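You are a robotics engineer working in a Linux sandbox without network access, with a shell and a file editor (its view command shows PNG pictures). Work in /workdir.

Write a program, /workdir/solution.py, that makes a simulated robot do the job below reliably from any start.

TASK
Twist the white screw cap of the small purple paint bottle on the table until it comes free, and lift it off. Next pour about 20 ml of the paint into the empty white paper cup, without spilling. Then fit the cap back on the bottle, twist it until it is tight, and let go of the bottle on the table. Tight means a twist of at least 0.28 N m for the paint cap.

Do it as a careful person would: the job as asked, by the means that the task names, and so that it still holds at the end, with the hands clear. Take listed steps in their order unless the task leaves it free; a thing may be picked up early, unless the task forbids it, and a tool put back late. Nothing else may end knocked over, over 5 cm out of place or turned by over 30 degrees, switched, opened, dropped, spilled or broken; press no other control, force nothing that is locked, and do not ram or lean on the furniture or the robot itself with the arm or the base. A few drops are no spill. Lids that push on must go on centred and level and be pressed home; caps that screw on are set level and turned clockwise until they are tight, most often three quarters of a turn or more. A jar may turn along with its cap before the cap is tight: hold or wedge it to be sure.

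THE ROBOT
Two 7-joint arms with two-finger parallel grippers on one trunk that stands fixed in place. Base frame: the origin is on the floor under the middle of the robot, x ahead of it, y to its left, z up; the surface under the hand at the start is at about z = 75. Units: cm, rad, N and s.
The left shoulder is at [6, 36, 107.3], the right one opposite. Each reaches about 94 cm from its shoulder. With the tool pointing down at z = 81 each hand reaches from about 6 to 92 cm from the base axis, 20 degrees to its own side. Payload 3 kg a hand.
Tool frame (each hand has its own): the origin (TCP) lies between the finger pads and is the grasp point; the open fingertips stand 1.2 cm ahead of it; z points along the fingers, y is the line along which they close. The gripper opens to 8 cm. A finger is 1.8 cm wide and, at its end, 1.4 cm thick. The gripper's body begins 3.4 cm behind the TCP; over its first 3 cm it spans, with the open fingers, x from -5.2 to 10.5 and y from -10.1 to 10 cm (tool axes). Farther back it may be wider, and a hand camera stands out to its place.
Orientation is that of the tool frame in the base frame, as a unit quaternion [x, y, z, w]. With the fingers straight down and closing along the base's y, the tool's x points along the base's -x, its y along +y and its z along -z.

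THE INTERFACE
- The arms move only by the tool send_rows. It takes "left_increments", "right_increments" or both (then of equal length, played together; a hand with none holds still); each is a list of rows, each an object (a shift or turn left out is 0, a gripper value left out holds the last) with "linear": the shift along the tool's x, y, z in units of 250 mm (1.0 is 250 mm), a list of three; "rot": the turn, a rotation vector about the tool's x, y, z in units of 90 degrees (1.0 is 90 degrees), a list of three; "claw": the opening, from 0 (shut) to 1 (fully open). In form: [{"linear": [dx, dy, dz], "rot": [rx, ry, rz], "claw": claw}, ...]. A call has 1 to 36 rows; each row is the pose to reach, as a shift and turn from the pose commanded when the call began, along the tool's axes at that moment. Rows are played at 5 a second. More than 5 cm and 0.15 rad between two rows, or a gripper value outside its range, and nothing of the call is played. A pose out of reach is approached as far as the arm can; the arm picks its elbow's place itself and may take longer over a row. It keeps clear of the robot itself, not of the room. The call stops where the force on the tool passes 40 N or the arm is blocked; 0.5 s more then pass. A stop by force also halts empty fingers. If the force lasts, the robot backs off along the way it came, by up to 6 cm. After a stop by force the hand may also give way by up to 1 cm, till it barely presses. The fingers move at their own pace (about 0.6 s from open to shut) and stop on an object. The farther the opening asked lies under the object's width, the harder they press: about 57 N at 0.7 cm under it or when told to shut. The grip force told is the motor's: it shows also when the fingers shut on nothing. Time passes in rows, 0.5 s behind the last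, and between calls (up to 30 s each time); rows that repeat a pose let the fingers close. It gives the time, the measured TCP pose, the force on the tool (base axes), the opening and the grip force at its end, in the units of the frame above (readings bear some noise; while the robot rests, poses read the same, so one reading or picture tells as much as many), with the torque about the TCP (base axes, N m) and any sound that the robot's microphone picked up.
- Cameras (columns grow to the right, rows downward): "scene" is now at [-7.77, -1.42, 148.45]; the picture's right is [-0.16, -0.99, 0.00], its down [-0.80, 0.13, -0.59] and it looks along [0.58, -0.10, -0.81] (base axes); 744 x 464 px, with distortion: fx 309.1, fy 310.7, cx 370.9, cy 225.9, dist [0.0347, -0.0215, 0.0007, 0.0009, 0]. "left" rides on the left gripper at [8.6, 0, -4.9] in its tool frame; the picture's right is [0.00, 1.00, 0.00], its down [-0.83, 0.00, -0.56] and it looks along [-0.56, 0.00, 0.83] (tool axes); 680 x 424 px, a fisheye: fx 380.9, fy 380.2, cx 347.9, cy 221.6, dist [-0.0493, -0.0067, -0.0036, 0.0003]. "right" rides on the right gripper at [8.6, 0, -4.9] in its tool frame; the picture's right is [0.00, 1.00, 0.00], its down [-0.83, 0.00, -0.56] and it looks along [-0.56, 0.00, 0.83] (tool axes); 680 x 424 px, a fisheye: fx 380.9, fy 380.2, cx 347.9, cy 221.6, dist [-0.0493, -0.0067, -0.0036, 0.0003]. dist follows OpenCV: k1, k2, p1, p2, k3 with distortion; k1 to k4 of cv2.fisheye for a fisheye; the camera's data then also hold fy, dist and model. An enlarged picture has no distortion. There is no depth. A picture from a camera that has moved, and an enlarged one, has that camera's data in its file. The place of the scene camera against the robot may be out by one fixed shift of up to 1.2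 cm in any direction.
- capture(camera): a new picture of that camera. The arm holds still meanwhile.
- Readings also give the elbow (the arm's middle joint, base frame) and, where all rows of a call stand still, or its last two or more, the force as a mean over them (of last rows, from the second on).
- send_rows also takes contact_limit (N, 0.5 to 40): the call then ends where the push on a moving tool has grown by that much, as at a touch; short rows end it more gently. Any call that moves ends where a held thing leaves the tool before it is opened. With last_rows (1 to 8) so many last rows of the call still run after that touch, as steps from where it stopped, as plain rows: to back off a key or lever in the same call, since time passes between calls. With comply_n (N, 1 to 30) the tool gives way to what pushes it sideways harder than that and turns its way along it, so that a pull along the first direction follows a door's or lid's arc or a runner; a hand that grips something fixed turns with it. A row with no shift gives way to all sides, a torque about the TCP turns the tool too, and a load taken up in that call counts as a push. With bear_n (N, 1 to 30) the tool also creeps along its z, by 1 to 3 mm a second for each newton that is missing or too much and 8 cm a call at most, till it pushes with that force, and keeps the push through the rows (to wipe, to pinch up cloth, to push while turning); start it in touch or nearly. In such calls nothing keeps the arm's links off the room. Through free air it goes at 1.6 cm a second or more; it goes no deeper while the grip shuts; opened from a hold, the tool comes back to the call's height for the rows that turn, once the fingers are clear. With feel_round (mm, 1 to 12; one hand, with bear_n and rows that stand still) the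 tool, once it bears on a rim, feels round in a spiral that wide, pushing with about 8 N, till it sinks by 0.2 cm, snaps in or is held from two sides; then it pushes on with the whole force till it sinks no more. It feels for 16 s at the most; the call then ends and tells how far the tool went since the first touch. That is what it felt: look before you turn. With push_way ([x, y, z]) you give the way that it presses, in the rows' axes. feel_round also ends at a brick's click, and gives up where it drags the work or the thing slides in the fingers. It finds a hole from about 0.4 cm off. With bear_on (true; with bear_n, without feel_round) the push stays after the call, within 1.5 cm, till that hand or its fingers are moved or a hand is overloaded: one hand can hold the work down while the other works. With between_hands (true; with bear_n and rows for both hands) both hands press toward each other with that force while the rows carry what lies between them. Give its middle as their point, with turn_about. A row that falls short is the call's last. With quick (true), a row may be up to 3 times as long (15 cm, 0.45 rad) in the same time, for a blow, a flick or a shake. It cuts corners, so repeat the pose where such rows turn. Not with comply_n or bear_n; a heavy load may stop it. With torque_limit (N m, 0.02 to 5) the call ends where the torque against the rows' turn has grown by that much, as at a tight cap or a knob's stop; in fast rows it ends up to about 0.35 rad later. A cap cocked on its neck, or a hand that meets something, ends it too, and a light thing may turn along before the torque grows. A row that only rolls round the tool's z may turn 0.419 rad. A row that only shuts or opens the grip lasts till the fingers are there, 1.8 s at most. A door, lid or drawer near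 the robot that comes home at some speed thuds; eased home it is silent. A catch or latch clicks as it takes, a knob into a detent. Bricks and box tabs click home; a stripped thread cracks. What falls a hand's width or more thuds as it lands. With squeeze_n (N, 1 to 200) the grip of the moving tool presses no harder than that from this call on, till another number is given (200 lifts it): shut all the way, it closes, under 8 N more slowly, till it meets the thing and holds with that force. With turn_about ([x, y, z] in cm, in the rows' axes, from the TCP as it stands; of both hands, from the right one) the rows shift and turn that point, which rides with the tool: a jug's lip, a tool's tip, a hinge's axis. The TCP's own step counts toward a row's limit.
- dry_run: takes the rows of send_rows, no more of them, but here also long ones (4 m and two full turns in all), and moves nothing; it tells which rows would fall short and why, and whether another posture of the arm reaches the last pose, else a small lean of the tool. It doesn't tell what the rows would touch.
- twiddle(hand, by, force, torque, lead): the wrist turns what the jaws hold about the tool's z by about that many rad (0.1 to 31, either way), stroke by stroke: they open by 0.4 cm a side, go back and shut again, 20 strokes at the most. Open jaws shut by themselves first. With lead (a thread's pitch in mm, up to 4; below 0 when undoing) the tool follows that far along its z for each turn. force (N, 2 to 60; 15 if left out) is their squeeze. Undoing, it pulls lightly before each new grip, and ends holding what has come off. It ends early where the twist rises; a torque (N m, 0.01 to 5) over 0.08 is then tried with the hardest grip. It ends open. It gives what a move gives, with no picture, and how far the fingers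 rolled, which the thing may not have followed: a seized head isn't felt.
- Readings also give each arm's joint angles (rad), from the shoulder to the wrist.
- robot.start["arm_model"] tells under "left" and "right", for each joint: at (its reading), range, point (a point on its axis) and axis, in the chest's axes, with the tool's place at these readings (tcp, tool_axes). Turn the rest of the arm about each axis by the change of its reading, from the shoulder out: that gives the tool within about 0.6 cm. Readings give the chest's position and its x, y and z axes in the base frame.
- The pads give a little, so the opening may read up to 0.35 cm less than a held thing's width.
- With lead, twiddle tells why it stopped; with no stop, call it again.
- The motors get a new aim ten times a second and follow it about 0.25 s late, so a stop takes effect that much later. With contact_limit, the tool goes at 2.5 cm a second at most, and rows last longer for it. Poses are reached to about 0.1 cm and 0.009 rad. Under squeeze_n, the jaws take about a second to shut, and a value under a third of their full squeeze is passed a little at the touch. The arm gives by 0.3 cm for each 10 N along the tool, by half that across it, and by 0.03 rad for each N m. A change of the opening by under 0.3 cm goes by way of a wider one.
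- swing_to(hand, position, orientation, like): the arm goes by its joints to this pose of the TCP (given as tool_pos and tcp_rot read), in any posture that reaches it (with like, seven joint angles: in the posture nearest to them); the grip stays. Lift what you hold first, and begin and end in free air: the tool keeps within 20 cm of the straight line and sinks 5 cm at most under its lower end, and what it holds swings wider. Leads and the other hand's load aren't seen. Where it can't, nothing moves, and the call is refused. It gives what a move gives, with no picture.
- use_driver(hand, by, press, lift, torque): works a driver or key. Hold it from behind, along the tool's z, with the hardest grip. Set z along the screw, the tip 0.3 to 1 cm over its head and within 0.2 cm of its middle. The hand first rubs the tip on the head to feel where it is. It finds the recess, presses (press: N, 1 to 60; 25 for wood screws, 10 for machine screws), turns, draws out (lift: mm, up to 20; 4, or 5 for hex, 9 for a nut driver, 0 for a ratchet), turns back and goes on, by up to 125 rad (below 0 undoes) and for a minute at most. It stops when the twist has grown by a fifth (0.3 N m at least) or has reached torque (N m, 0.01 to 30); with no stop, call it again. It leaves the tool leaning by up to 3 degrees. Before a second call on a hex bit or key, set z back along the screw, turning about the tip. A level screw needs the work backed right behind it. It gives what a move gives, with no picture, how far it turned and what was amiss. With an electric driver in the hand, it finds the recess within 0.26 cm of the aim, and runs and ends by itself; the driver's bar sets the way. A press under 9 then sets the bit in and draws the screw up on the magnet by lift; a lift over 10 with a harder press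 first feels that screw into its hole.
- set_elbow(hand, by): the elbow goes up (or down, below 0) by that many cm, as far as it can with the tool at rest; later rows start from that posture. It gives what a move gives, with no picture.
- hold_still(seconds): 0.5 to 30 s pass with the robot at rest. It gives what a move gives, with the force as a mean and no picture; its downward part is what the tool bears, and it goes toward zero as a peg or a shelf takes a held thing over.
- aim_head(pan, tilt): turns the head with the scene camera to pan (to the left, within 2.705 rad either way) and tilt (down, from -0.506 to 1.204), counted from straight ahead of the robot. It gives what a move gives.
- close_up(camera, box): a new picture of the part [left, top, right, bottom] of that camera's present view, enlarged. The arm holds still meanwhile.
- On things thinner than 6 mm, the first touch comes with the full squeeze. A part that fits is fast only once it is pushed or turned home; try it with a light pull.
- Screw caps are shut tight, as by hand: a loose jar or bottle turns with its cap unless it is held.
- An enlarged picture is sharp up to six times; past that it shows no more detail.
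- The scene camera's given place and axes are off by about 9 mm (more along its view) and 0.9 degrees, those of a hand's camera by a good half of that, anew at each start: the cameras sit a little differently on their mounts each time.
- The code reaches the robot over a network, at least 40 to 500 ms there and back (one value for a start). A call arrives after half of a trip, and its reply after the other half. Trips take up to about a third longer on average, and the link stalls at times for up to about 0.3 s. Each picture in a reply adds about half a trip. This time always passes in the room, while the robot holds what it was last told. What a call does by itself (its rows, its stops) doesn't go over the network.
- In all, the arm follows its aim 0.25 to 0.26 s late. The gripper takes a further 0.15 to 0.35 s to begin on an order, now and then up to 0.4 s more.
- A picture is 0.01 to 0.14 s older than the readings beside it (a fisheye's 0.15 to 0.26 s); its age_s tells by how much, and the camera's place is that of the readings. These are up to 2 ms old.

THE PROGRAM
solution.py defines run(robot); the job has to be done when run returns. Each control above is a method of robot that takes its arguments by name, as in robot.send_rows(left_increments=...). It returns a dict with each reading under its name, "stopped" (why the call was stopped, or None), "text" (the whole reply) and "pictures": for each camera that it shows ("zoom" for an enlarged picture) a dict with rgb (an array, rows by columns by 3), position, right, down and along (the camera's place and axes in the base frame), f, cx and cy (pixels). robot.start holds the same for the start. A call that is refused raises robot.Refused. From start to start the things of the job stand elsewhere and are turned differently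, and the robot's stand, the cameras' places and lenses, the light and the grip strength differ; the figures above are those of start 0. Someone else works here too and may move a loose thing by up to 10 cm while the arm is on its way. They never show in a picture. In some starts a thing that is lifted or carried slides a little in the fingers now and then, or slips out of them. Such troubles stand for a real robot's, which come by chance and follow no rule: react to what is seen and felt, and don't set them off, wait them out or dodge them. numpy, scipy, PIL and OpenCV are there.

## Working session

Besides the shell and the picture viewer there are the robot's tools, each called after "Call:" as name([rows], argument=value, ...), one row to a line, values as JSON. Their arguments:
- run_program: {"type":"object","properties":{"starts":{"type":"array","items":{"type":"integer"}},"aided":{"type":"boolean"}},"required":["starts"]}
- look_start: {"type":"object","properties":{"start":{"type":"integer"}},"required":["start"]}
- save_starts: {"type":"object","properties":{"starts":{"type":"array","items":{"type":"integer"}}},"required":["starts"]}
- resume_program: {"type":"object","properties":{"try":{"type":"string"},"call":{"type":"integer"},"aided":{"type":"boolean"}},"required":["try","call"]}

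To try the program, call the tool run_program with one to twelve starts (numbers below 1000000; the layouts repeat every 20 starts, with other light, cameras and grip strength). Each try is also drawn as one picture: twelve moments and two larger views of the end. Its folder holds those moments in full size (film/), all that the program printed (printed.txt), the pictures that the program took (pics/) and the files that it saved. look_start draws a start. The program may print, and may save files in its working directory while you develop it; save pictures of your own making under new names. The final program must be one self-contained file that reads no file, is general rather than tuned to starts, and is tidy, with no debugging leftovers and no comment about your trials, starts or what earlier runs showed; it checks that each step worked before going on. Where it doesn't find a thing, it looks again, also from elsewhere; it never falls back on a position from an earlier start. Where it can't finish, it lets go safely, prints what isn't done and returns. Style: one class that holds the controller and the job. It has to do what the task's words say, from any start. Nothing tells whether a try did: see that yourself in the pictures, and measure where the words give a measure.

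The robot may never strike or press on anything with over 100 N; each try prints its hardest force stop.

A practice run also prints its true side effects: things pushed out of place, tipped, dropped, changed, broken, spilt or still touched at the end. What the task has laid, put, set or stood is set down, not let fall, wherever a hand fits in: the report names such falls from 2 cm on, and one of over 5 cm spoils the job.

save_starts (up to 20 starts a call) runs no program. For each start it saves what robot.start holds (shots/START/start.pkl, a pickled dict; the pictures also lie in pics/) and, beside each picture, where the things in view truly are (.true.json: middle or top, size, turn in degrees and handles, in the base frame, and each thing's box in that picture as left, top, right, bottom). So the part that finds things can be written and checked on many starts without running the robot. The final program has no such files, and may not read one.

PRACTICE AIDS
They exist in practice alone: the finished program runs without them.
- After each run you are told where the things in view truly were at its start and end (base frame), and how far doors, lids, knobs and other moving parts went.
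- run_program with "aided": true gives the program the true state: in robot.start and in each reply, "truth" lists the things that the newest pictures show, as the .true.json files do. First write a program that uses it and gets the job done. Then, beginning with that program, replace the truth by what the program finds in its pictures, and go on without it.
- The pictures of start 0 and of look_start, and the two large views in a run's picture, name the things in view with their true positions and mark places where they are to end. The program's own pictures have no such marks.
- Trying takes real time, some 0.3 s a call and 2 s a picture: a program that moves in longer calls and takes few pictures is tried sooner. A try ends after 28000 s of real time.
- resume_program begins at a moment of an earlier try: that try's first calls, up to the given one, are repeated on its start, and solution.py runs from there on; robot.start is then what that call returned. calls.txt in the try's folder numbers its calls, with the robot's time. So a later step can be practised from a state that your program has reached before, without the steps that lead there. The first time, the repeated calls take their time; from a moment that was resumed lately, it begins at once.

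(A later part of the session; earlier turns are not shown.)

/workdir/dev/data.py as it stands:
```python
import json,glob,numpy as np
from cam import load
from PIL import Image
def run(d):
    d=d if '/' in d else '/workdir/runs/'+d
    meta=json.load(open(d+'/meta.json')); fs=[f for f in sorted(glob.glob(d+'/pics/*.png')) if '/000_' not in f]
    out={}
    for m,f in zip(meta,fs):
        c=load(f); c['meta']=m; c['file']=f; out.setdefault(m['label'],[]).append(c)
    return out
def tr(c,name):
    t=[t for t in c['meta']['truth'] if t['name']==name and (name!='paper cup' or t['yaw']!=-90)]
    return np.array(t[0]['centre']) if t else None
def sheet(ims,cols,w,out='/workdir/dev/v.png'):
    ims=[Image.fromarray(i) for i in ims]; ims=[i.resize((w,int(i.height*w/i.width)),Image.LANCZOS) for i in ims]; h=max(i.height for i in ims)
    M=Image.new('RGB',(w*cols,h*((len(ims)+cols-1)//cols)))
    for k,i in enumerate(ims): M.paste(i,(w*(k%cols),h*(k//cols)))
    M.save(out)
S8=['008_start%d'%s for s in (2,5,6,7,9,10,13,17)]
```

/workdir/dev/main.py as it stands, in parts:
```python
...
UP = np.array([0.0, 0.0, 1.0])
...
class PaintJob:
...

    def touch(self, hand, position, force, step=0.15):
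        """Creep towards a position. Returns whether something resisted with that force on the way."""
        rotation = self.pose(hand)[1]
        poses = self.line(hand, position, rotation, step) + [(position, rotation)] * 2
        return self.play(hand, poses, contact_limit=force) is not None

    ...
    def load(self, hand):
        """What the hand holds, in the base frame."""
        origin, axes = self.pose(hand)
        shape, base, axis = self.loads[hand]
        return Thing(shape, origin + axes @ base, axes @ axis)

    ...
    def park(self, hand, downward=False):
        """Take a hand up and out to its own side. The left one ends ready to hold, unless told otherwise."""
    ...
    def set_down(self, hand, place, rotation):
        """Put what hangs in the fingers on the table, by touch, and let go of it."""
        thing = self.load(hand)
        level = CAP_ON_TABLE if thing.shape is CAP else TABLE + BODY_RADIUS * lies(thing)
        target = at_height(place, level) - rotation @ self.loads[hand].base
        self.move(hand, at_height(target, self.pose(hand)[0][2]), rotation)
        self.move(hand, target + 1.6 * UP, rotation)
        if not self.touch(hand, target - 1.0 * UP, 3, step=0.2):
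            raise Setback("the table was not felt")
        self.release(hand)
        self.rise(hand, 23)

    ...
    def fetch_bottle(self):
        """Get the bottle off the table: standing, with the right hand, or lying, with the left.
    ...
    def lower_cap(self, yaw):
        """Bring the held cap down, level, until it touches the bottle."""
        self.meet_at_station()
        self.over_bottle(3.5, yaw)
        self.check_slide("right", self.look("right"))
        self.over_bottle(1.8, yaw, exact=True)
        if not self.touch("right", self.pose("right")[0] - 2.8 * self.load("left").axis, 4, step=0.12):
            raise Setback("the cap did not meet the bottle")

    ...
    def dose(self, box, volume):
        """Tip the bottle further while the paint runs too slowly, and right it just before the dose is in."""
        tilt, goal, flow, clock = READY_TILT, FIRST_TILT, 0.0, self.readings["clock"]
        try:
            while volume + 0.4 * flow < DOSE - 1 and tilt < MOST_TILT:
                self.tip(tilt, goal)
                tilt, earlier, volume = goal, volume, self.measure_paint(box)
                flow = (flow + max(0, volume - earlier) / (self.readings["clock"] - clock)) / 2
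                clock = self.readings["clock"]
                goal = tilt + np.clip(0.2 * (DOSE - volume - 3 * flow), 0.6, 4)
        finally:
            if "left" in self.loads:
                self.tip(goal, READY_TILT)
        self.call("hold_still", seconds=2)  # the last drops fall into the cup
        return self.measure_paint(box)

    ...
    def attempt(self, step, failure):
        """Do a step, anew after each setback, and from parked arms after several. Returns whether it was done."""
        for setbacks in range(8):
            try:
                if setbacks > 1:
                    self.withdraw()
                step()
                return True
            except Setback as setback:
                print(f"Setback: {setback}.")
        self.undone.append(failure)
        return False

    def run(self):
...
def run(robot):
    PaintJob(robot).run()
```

```bash
cd /workdir; python3 - <<'E'
import json
m=json.load(open('runs/011_start21/meta.json')); print(m[-1]['truth'])
E
ls dev; sed -n 190,196p runs/014_start37/log.txt | sed -E 's/ q \[[^]]*\]//' | cut -c1-200; grep -h "set_down/touch r" runs/01[34]_*/log.txt | grep -v "w 3" | awk '{print $7}' | tr -d ']' | sort -n | tr '\n' ' '; echo; grep "FIT inspect_bottle\|FIT check_slide paint bottle" runs/014_*/log.txt | sed -E 's/runs.014_//; s/.log.txt: *FIT//; s/paint bottle \[[^]]*\]//' | cut -c1-110
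```

```text
[{'name': 'paint bottle', 'centre': [46.9, 0.2, 79.4], 'size': [3.4, 3.4, 8.8], 'yaw': 123.0, 'tilt': 0, 'foot_top_z': [75.0, 83.8]}, {'name': 'paper cup', 'centre': [88.2, 10.5, 78.8], 'size': [6.1, 6.1, 7.1], 'yaw': 58.0, 'tilt': 0, 'foot_top_z': [75.3, 82.4]}, {'name': 'paint cap', 'centre': [46.9, 0.2, 83.4], 'size': [2.7, 2.7, 1.5], 'yaw': 156.0, 'tilt': 0, 'foot_top_z': [82.7, 84.2]}]
base.py
c1.py
c2.py
cal.pkl
cam.py
d1.py
data.py
e1.py
e2.py
e3.py
e4.py
e5.py
e6.py
e7.py
e8.py
f1.py
faults.py
k1.py
k2.py
k3.py
k4.py
k5.py
k6.py
k7.py
kin.py
lg.sh
m0.png
m1.png
m2.png
m3.png
main.py
main_v1.py
main_v2.py
main_v3.py
mont.py
ov.py
slide.py
stat.py
summ.py
t1.py
t10.py
t11.py
t12.py
t13.py
t14.py
t2.py
t3.py
t4.py
t5.py
t6.py
t7.py
t8.py
t9.py
v.png
vis.py
wrap.py
134 324.4 unscrew/pull_cap/touch r [47.76, 0.31, 96.57] w 2.55 3.09 F [0.2, 0.0, -0.2] T 0.01 
135 327.7 lay_cap_down/set_down/move r [47.99, -17.79, 96.66] w 2.54 3.09 F [-0.1, -0.3, 0.0] T 0.01 
136 331.1 lay_cap_down/set_down/move r [48.29, -18.27, 78.18] w 2.54 3.09 F [0.2, 0.5, 0.9] T -0.05 
137 333.7 lay_cap_down/set_down/touch r [48.09, -17.89, 76.82] w 2.54 3.09 F [-0.5, -0.6, 0.2] T 0.01 stopped in row 9 (right hand): the force on the tool passed its limit at 40 N (t
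138 335.4 lay_cap_down/set_down/release r [48.08, -17.89, 76.82] w 8.01 3.09 F [0.6, 0.0, -0.3] T 0.04 
139 338.4 rise/shift/move r [48.1, -18.14, 97.92] w 8.01 3.09 F [-0.9, -0.5, -0.4] T -0.03 
140 342.3 inspect_bottle/over_bottle/move r [47.83, 0.63, 97.82] w 8.01 3.09 F [-0.2, 0.2, 0.3] T -0.01 
76.24 76.29 76.33 76.33 76.37 76.38 76.38 76.39 76.4 76.4 76.41 76.41 76.41 76.43 76.43 76.44 76.71 76.82 83.69 83.94 83.98 84.0 84.01 84.02 84.03 84.04 84.06 84.06 84.06 84.07 84.07 84.08 84.09 84.1 84.14 84.15 
start12 check_slide  [-0.01  0.01  1.  ] d [ 0.01 -0.02 -0.01] 0.76  
start12 inspect_bottle  [0.   0.02 1.  ] d [ 0.03 -0.09  0.03] 0.63  
start12 check_slide  [-0.3  -0.81  0.5 ] d [-0.12 -0.32  0.06] 0.69  
start12 inspect_bottle  [-0.    0.01  1.  ] d [ 0.02  0.01 -0.35] 0.62  
start14 check_slide  [ 0.01 -0.    1.  ] d [ 0.1  -0.01 -0.06] 0.81  
start14 inspect_bottle  [0. 0. 1.] d [0.05 0.04 0.04] 0.62  
start14 check_slide  [-0.3  -0.81  0.51] d [-0.16 -0.36  0.05] 0.58  
start14 inspect_bottle  [-0.   -0.01  1.  ] d [-0.01 -0.02 -0.33] 0.63  
start18 check_slide  [-0. -0.  1.] d [0.04 0.   0.  ] 0.74  
start18 inspect_bottle  [-0. -0.  1.] d [-0.02 -0.02 -0.04] 0.71  
start18 check_slide  [-0.29 -0.82  0.5 ] d [ 0.23  0.64 -0.47] 0.54  
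start18 inspect_bottle  [ 0. -0.  1.] d [ 0.03 -0.01 -0.73] 0.6  
start22 check_slide  [0.01 0.   1.  ] d [ 0.03 -0.05  0.  ] 0.79  
start22 inspect_bottle  [0. 0. 1.] d [0.06 0.   0.04] 0.61  
start22 check_slide  [-0.3  -0.81  0.51] d [-0.07 -0.25  0.05] 0.68  
start22 inspect_bottle  [0. 0. 1.] d [ 0.01 -0.01 -0.17] 0.6  
start27 check_slide  [ 0.01 -0.01  1.  ] d [-0.01 -0.04  0.  ] 0.78  
start27 inspect_bottle  [ 0.   -0.01  1.  ] d [ 0.05  0.07 -0.01] 0.68  
start27 check_slide  [-0.3  -0.82  0.49] d [-0.06 -0.18 -0.06] 0.55  
start27 inspect_bottle  [ 0.   -0.01  1.  ] d [ 0.    0.07 -0.17] 0.67  
start33 check_slide  [-0. -0.  1.] d [ 0.06 -0.03  0.02] 0.82  
start33 inspect_bottle  [-0. -0.  1.] d [ 0.   -0.02 -0.03] 0.66  
start33 check_slide  [-0.3  -0.81  0.5 ] d [-0.04 -0.24 -0.03] 0.58  
start33 inspect_bottle  [-0.  0.  1.] d [ 0.    0.06 -0.19] 0.65  
start36 check_slide  [-0. -0.  1.] d [0.03 0.   0.01] 0.79  
start36 inspect_bottle  [-0.   -0.01  1.  ] d [ 0.05 -0.01 -0.03] 0.64  
start36 check_slide  [-0.29 -0.82  0.49] d [-0.11 -0.27  0.06] 0.62  
start36 inspect_bottle  [ 0. -0.  1.] d [ 0.04  0.01 -0.27] 0.62  
start37 check_slide  [ 0.   -0.01  1.  ] d [ 0.05 -0.03 -0.03] 0.77  
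start37 inspect_bottle  [0.   0.01 1.  ] d [-0.07 -0.07  0.03] 0.71  
start37 check_slide  [-0.3  -0.81  0.5 ] d [ 0.12  0.17 -0.25] 0.42  
start37 inspect_bottle  [-0.  0.  1.] d [ 0.03 -0.03 -0.3 ] 0.65  
start37 inspect_bottle  [-0.01  0.01  1.  ] d [ 0.02 -0.    0.04] 0.61  
start37 inspect_bottle  [-0.01  0.01  1.  ] d [-0.03  0.04 -0.31] 0.66  
start44 check_slide  [0. 0. 1.] d [ 0.01 -0.03 -0.03] 0.76  
start44 inspect_bottle  [-0.    0.01  1.  ] d [0.03 0.01 0.03] 0.7  
start44 check_slide  [-0.29 -0.81  0.5 ] d [-0.07 -0.22 -0.04] 0.59  
start44 inspect_bottle  [0.01 0.01 1.  ] d [-0.02  0.02 -0.2 ] 0.69  
start46 check_slide  [ 0.   -0.01  1.  ] d [-0.02 -0.03 -0.03] 0.77  
start46 inspect_bottle  [-0. -0.  1.] d [ 0.03 -0.02 -0.01] 0.67  
start46 check_slide  [-0.3  -0.81  0.5 ] d [-0.14 -0.09  0.04] 0.6  
start46 inspect_bottle  [0. 0. 1.] d [-0.    0.11 -0.15] 0.65  
start46 inspect_bottle  [ 0. -0.  1.] d [0.02 0.02 0.02] 0.66  
```

View /workdir/runs/014_start27/film.png

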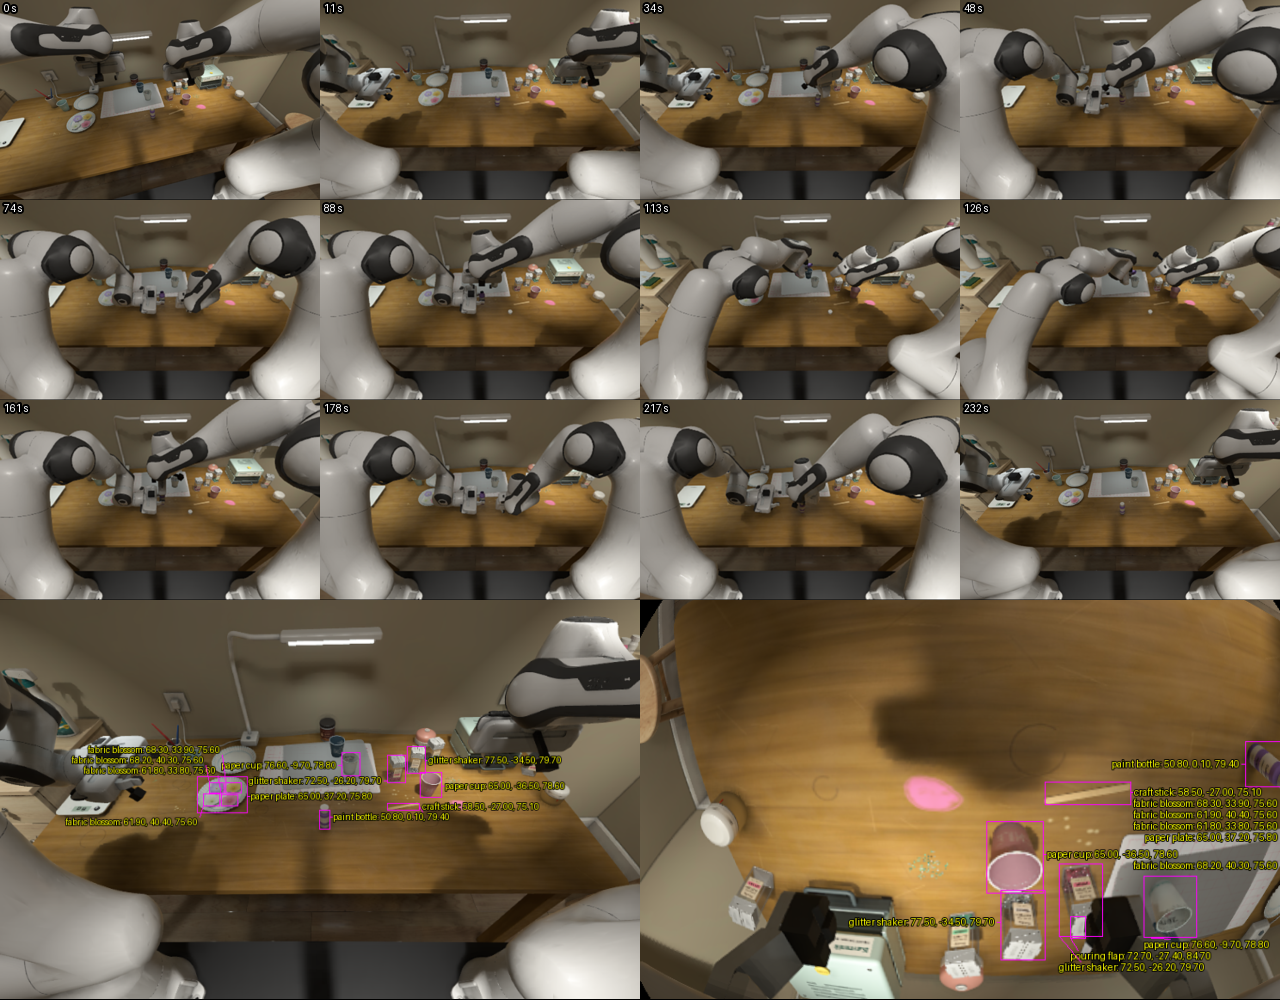

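```bash
cd /workdir; grep -l hold_still dev/*.py; grep -n "hold_still" dev/e*.py | cut -c1-220; for r in runs/00[4-8]*; do grep -i -m3 "weigh\|mean" $r/printed.txt | cut -c1-160; done | head; cd dev; cat > t15.py <<'E'
from t7 import *
ims=[]
for s in (12,27,36,44):
    P=run('014_start%d'%s); cs=P['measure_paint']; ims+=[cs[0]['rgb'],cs[-2]['rgb'],cs[-1]['rgb']]
sheet(ims[0::3]+ims[1::3]+ims[2::3],4,360)
E
python3 t15.py
```

```text
dev/base.py
dev/e1.py
dev/e2.py
dev/e3.py
dev/e4.py
dev/e6.py
dev/e7.py
dev/e8.py
dev/main.py
dev/main_v1.py
dev/main_v2.py
dev/main_v3.py
dev/e1.py:6:    r=s.call('hold_still',seconds=2); print(r['text']); print([k for k in r])
dev/e1.py:8:        r=s.call('hold_still',seconds=t); print(t,r['left_contact_force'],r['right_contact_force'],r['left_ft_torque'])
dev/e2.py:26:        r=s.call('hold_still',seconds=t); print(t,r['left_mean force'],r['right_mean force'])
dev/e3.py:20:    r=s.call('hold_still',seconds=30); print(r['left_mean force'])
dev/e3.py:24:        r=s.call('hold_still',seconds=20); print(d,r['left_mean force'],[l for l in r['text'].split('\n') if not l.startswith(('left','right','chest','head'))])
dev/e3.py:28:    r=s.call('hold_still',seconds=30); print(r['left_mean force'])
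dev/e4.py:11:        w=[s.call('hold_still',seconds=30)['left_mean force'][2] for k in range(n)]
dev/e4.py:18:        s.call('hold_still',seconds=3)
dev/e4.py:20:        s.call('hold_still',seconds=t)
dev/e6.py:32:        print('ABORT',e,brief(s.last)); s.call('hold_still',seconds=2); s.cap('right','ab'); s.cap('left','ab'); s.cap('scene','ab')
dev/e6.py:89:        zoom('pour'); s.call('hold_still',seconds=.5)
dev/e6.py:92:    zoom('back'); s.call('hold_still',seconds=1.5); zoom('back')
dev/e6.py:95:    r=s.call('hold_still',seconds=30); print('WEIGHT',r['left_mean force'])
dev/e7.py:29:        print('ABORT',e,brief(s.last)); s.call('hold_still',seconds=2); s.cap('right','ab'); s.cap('left','ab'); s.cap('scene','ab')
dev/e7.py:93:    if key==0: r=s.call('hold_still',seconds=30); print('WEIGHT',r['left_mean force']); zoom('final'); s.cap('right','finalw')
dev/e8.py:13:        for k in range(5): print('WEIGHT',s.call('hold_still',seconds=30)['left_mean force'])
dev/e8.py:17:    s.call('hold_still',seconds=5); zoom('pour')
left_mean force: [-0.31, -0.11, -0.19]
right_mean force: [0.06, 0.13, 0.02]
left_mean force: [-0.04, -0.1, -0.06]
right_mean force: [0.15, 0.08, -0.13]
WEIGHT [0.01, -0.02, -0.4]
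WEIGHT [-0.01, -0.01, -0.41]
left_mean force: [-0.79, 0.15, -4.36]
right_mean force: [0.86, -0.16, 3.98]
WEIGHT [-0.02, 0.01, -0.38]
WEIGHT [-0.02, -0.1, -0.4]
```

View /workdir/dev/v.png

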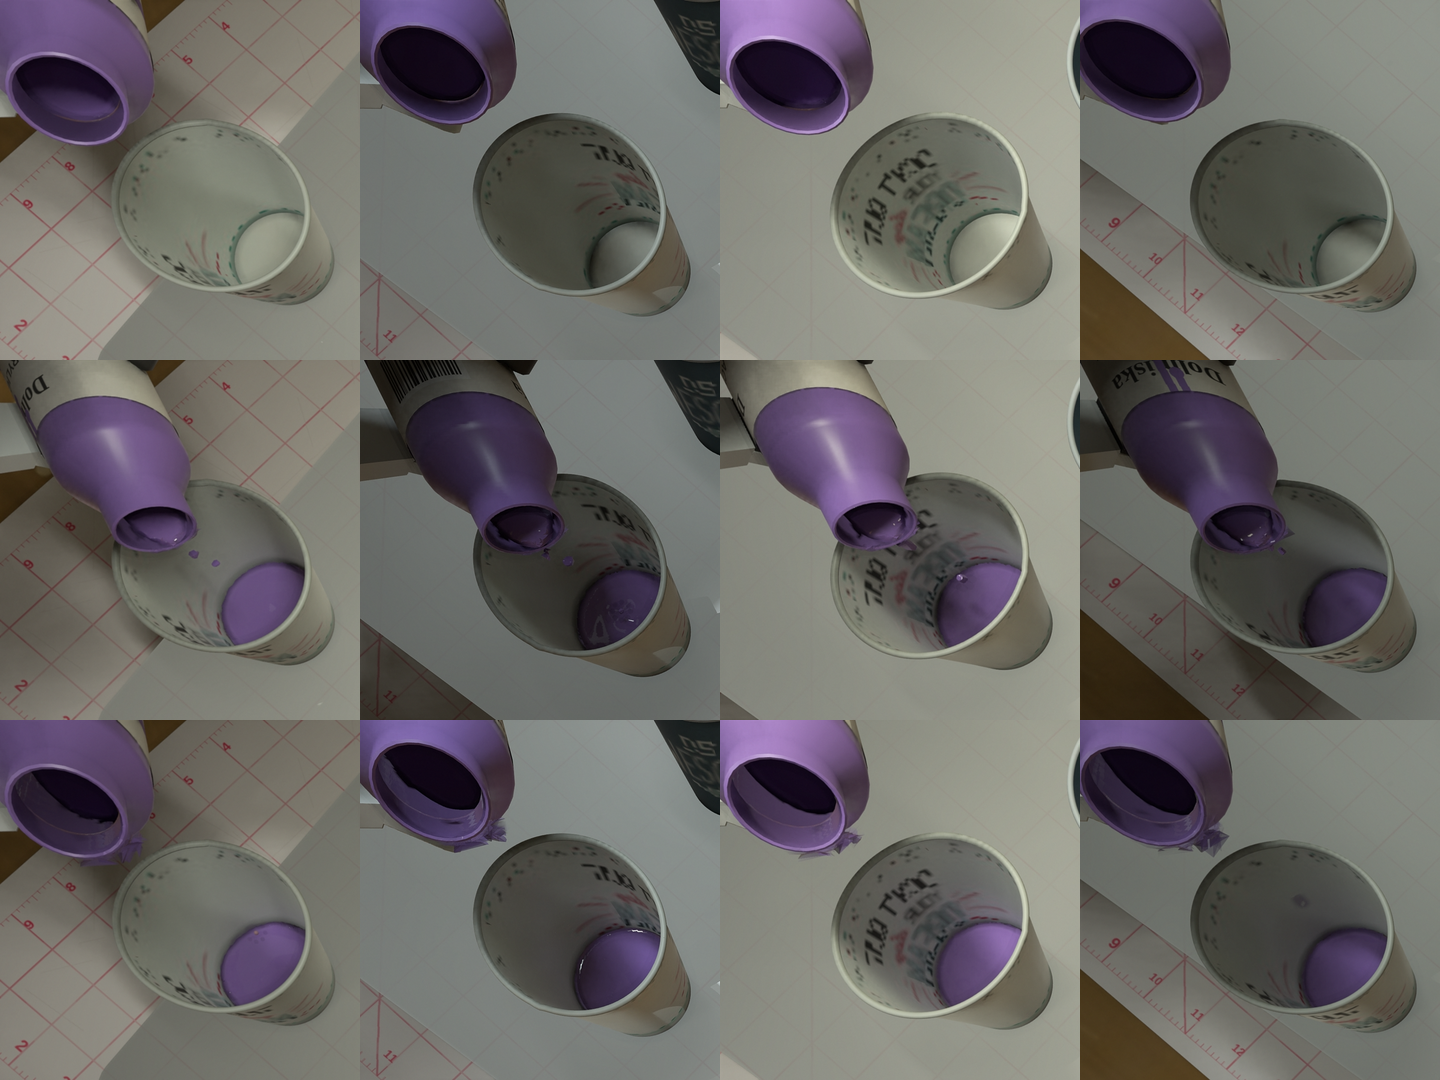

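```bash
cd /workdir; cat dev/e8.py | head -40; ls -d runs/009* runs/005* runs/004*; cat runs/009*/printed.txt | cut -c1-140 | head -40; sed -n 1,30p dev/e4.py; for r in runs/004* runs/005*; do tail -15 $r/printed.txt | cut -c1-140; done
```

```text
def go(s):
    RB=frame([0,-1,0],[0,0,-1]); c=s.cap('right','cup'); C=s.get('paper cup')+[0,0,3.6]; W=s.pose('left')[0]
    def zoom(label):
        d=C-[0,0,1]-c['position']; x,y,z=d@c['right'],d@c['down'],d@c['along']; r=np.hypot(x,y); t=np.arctan2(r,z); k=t*(1+c['dist'][0]*t*t)/r
        u,v=c['cx']+c['f']*x*k,c['cy']+c['f']*y*k
        s.call('close_up',camera='right',box=[int(u-75),int(v-75),int(u+75),int(v+75)]); s.note(label)
    hd=hdg(-110)
    def pp(deg,phi=-35):
        t=np.radians(deg); R=rv(np.cross(UP,hd)*t)@frame(hd,-UP)@rv([np.radians(phi),0,0])
        lip=C+hd*.6+UP*max(2.4,1.3+8.8*np.cos(t))
        return lip-R@[-4.4,0,0]-1.*(hd*np.cos(t)-UP*np.sin(t)),R
    def weigh():
        for k in range(5): print('WEIGHT',s.call('hold_still',seconds=30)['left_mean force'])
    weigh(); zoom('one')
    s.to('left',*pp(50),step=2,turn=.07)
    s.path('left',[pp(d) for d in np.r_[np.arange(55,86,5),np.arange(87,111,1.)]])
    s.call('hold_still',seconds=5); zoom('pour')
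    s.path('left',[pp(d) for d in np.arange(103,52,-7)])
    s.to('left',W,RB,step=2,turn=.07)
    weigh(); zoom('two')
runs/004_start0
runs/005_start0
runs/009_start5
pic 1 cup [([47.0, 14.0, 95.7], 126.0, 0)] [] 3.12 7.99
WEIGHT [0.02, -0.08, -0.4]
WEIGHT [-0.05, 0.0, -0.43]
WEIGHT [-0.01, -0.01, -0.44]
WEIGHT [-0.01, 0.01, -0.46]
WEIGHT [-0.01, 0.05, -0.46]
path 8 left None t 253.8 [85.51, 0.88, 87.15] err [0.157 0.328 0.144] [ 0.007 -0.003 -0.001] q [0.569, 1.162, -0.389, 0.99, 1.518, 0.752, -2
path 9 left None t 261.1 [85.56, 1.11, 87.19] err [ 0.032 -0.11   0.055] [-0.003 -0.002  0.006] q [0.984, 1.41, -1.023, 1.014, 0.871, 0.543,
path 12 left None t 269.6 [85.74, 1.32, 87.15] err [-0.027  0.014 -0.055] [ 0.002 -0.    -0.005] q [0.586, 1.162, -0.41, 0.993, 1.466, 0.716
path 13 left None t 275.0 [47.09, 14.3, 95.94] err [-0.04 -0.18  0.11] [0.002 0.004 0.002] q [0.312, 0.239, -0.29, 2.513, 1.625, 1.623, -2.7
WEIGHT [0.0, 0.0, -0.14]
WEIGHT [-0.01, -0.01, -0.16]
WEIGHT [0.01, 0.01, -0.13]
WEIGHT [0.02, 0.0, -0.22]
WEIGHT [0.03, -0.02, -0.16]
                                                                                                                                            
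def run(robot):
    s=Base(robot)
    C=np.array([82.5,6.8,82.4])
    c=s.call('capture',camera='right')['pictures']['right']
    a=np.radians(-65); hd=np.array([np.cos(a),np.sin(a),0]); R0=frame(hd,[0,0,-1]); ax=np.cross([0,0,1],hd)
    lip=np.array([-4.8,0,1.6])
    def pp(deg):
        t=np.radians(deg); R=rv(ax*t)@R0; t=min(t,np.pi/2)
        return C+hd*.4+[0,0,1.0+3.4/np.tan(t)+.6/np.sin(t)]-R@lip,R
    def weigh(n):
        w=[s.call('hold_still',seconds=30)['left_mean force'][2] for k in range(n)]
        print('W',np.mean(w).round(4),(np.std(w)/n**.5).round(4),w)
    weigh(16)
    for d,t in ((78,20),(83,15),(87,15),(92,15),(115,30)):
        s.move('left',*pp(65),step=1,turn=.06)
        s.move('left',*pp(d),step=1,turn=.06)
        s.zoom('right',C-[0,0,1],68,c)
        s.call('hold_still',seconds=3)
        s.zoom('right',C-[0,0,1],68,c)
        s.call('hold_still',seconds=t)
        s.move('left',*pp(65),step=1,turn=.1)
        weigh(16)
        s.zoom('right',C-[0,0,1],68,c); print(d,s.n,s.T('paper cup'),s.T('paint bottle'))
[([82.5, 6.8, 78.8], 58.0, 0), ([82.6, -10.2, 78.8], -90.0, 0)] [([80.3, 11.6, 84.6], 178.0, 68)]
move 34 left [80.07 12.02 85.03] -> [80.13, 11.98, 85.0] None t 250.5 q [2.857, -1.11, -2.334, 1.319, -0.632, 0.785, -0.611] F [-0.2, -0.6, 
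72 [0.04, 0.01, -0.68] ['clock: 271.2']
[([82.5, 6.8, 78.8], 58.0, 0), ([82.6, -10.2, 78.8], -90.0, 0)] [([80.3, 11.5, 84.7], -179.0, 71)]
move 38 left [80.07 12.01 85.2 ] -> [79.98, 12.01, 85.26] None t 272.7 q [2.859, -1.154, -2.264, 1.25, -0.747, 0.927, -0.555] F [-0.1, 0.0, 
76 [-0.02, -0.01, -0.69] ['clock: 293.4']
[([82.5, 6.8, 78.8], 58.0, 0), ([82.6, -10.2, 78.8], -90.0, 0)] [([80.2, 11.6, 84.9], -174.0, 76)]
move 42 left [80.09 11.97 85.37] -> [80.17, 11.91, 85.33] None t 294.9 q [2.859, -1.218, -2.173, 1.176, -0.887, 1.047, -0.504] F [0.1, -0.2,
80 [0.0, 0.0, -0.57] ['clock: 315.6']
[([82.5, 6.8, 78.8], 58.0, 0), ([82.6, -10.2, 78.8], -90.0, 0)] [([80.4, 11.5, 84.9], -169.0, 79)]
move 46 left [80.12 11.91 85.54] -> [80.08, 11.86, 85.49] None t 317.1 q [2.859, -1.307, -2.035, 1.1, -1.066, 1.208, -0.459] F [0.1, -0.5, 0
84 [0.02, -0.02, -0.49] ['clock: 337.8']
[([82.5, 6.8, 78.8], 58.0, 0), ([82.6, -10.2, 78.8], -90.0, 0)] [([80.2, 11.5, 85.1], -164.0, 84)]
move 50 left [80.38 11.34 84.69] -> [80.28, 11.38, 84.71] None t 341.1 q [2.491, -1.588, -1.876, 1.478, -1.021, 0.471, -0.689] F [-1.0, -0.4
[-0.05, -0.01, -0.4]
move 66 left [80.54 10.99 85.07] -> [80.52, 10.98, 85.05] None t 1862.7 q [2.642, -1.475, -1.845, 1.3, -1.208, 0.932, -0.454] F [0.6, 0.1, 0
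move 67 left [80.61 10.86 85.53] -> [80.66, 10.92, 85.43] None t 1864.7 q [2.857, -1.569, -1.628, 0.991, -1.496, 1.44, -0.429] F [-0.5, -0.5
move 72 left [80.54 10.99 85.07] -> [80.5, 11.0, 85.09] None t 1885.5 q [2.63, -1.517, -1.794, 1.304, -1.281, 0.963, -0.429] F [0.0, -0.3, -
W -0.4744 0.0068 [-0.48, -0.44, -0.43, -0.46, -0.5, -0.45, -0.44, -0.45, -0.5, -0.46, -0.5, -0.47, -0.48, -0.52, -0.51, -0.5]
87 89 [([82.5, 6.8, 78.8], 58.0, 0), ([82.6, -10.2, 78.8], -90.0, 0)] [([80.6, 10.8, 84.7], 172.0, 61)]
move 90 left [80.54 10.99 85.07] -> [80.49, 10.9, 85.03] None t 2375.6 q [2.637, -1.518, -1.792, 1.293, -1.274, 0.972, -0.433] F [0.1, -0.1,
move 91 left [80.67 10.73 85.77] -> [80.63, 10.88, 85.54] None t 2377.6 q [2.855, -1.616, -1.548, 0.997, -1.588, 1.482, -0.428] F [0.3, -0.6
move 96 left [80.54 10.99 85.07] -> [80.63, 11.0, 85.05] None t 2398.4 q [2.627, -1.59, -1.71, 1.283, -1.367, 1.03, -0.428] F [0.2, 0.6, -1.
W -0.4494 0.0058 [-0.47, -0.44, -0.48, -0.45, -0.43, -0.43, -0.48, -0.42, -0.42, -0.48, -0.48, -0.43, -0.45, -0.47, -0.44, -0.42]
92 113 [([82.5, 6.8, 78.8], 58.0, 0), ([82.6, -10.2, 78.8], -90.0, 0)] [([80.7, 10.8, 84.6], 172.0, 62)]
move 114 left [80.54 10.99 85.07] -> [80.57, 11.02, 85.03] None t 2888.6 q [2.623, -1.566, -1.74, 1.297, -1.346, 1.002, -0.426] F [-0.5, -0.
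move 115 left [81.12  9.77 87.48] -> [80.64, 10.52, 85.99] None t 2890.7 q [2.855, -1.564, -1.625, 1.0, -1.492, 1.433, -0.429] F [-0.4, -0.1
move 120 left [80.54 10.99 85.07] -> [80.6, 10.86, 85.08] None t 2927.2 q [2.635, -1.532, -1.777, 1.292, -1.3, 0.983, -0.428] F [0.3, 0.1, -
W -0.455 0.0048 [-0.46, -0.5, -0.46, -0.43, -0.44, -0.45, -0.44, -0.44, -0.44, -0.49, -0.44, -0.44, -0.45, -0.47, -0.47, -0.46]
115 137 [([82.5, 6.8, 78.8], 58.0, 0), ([82.6, -10.2, 78.8], -90.0, 0)] [([80.7, 10.7, 84.6], 172.0, 62)]
```

```bash
cd /workdir/dev; python3 - <<'E'
s=open('main.py').read()
def rep(a,b):
    global s
    assert s.count(a)==1,a
    s=s.replace(a,b)
rep("volume + 0.4 * flow < DOSE - 1 and","volume + 0.4 * flow < DOSE - 1.5 and")
rep("def touch(self, hand, position, force, step=0.15):","def touch(self, hand, position, force, step=0.12):")
rep("target - 1.0 * UP, 3, step=0.2)","target - UP, 3)")
rep('''self.load("left").axis, 4, step=0.12)''','''self.load("left").axis, 4)''')
rep("for setbacks in range(8):","for setbacks in range(10):")
open('main.py','w').write(s)
E
cat > weigh.py <<'E'

DOSE=20.0
_Job3=PaintJob
class PaintJob(_Job3):
    def weigh(s):
        s.park('left'); w=[s.robot.hold_still(seconds=30)['left_mean force'][2] for k in range(8)]; s.n+=8
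        print('W',np.mean(w).round(3),(np.std(w)/7**.5).round(3))
    def hold_bottle(s):
        s.fetch_bottle()
        if s.layout in GRIPS: globals()['BODY_GRIP']=GRIPS[s.layout]
        _Job3.hold_bottle(s); globals()['BODY_GRIP']=3.5
    def pour(s):
        if s.layout in GRIPS: return _Job3.pour(s)
        s.weigh(); _Job3.pour(s); s.weigh(); globals()['DOSE']=36.0; _Job3.pour(s); s.weigh()
E
cd ..; cat dev/main.py dev/wrap.py dev/faults.py dev/weigh.py > solution.py; echo "FAULTS={}; GRIPS={0:5.3,19:6.0}" >> solution.py; python3 -c "import solution"
```

```text
(no output)
```

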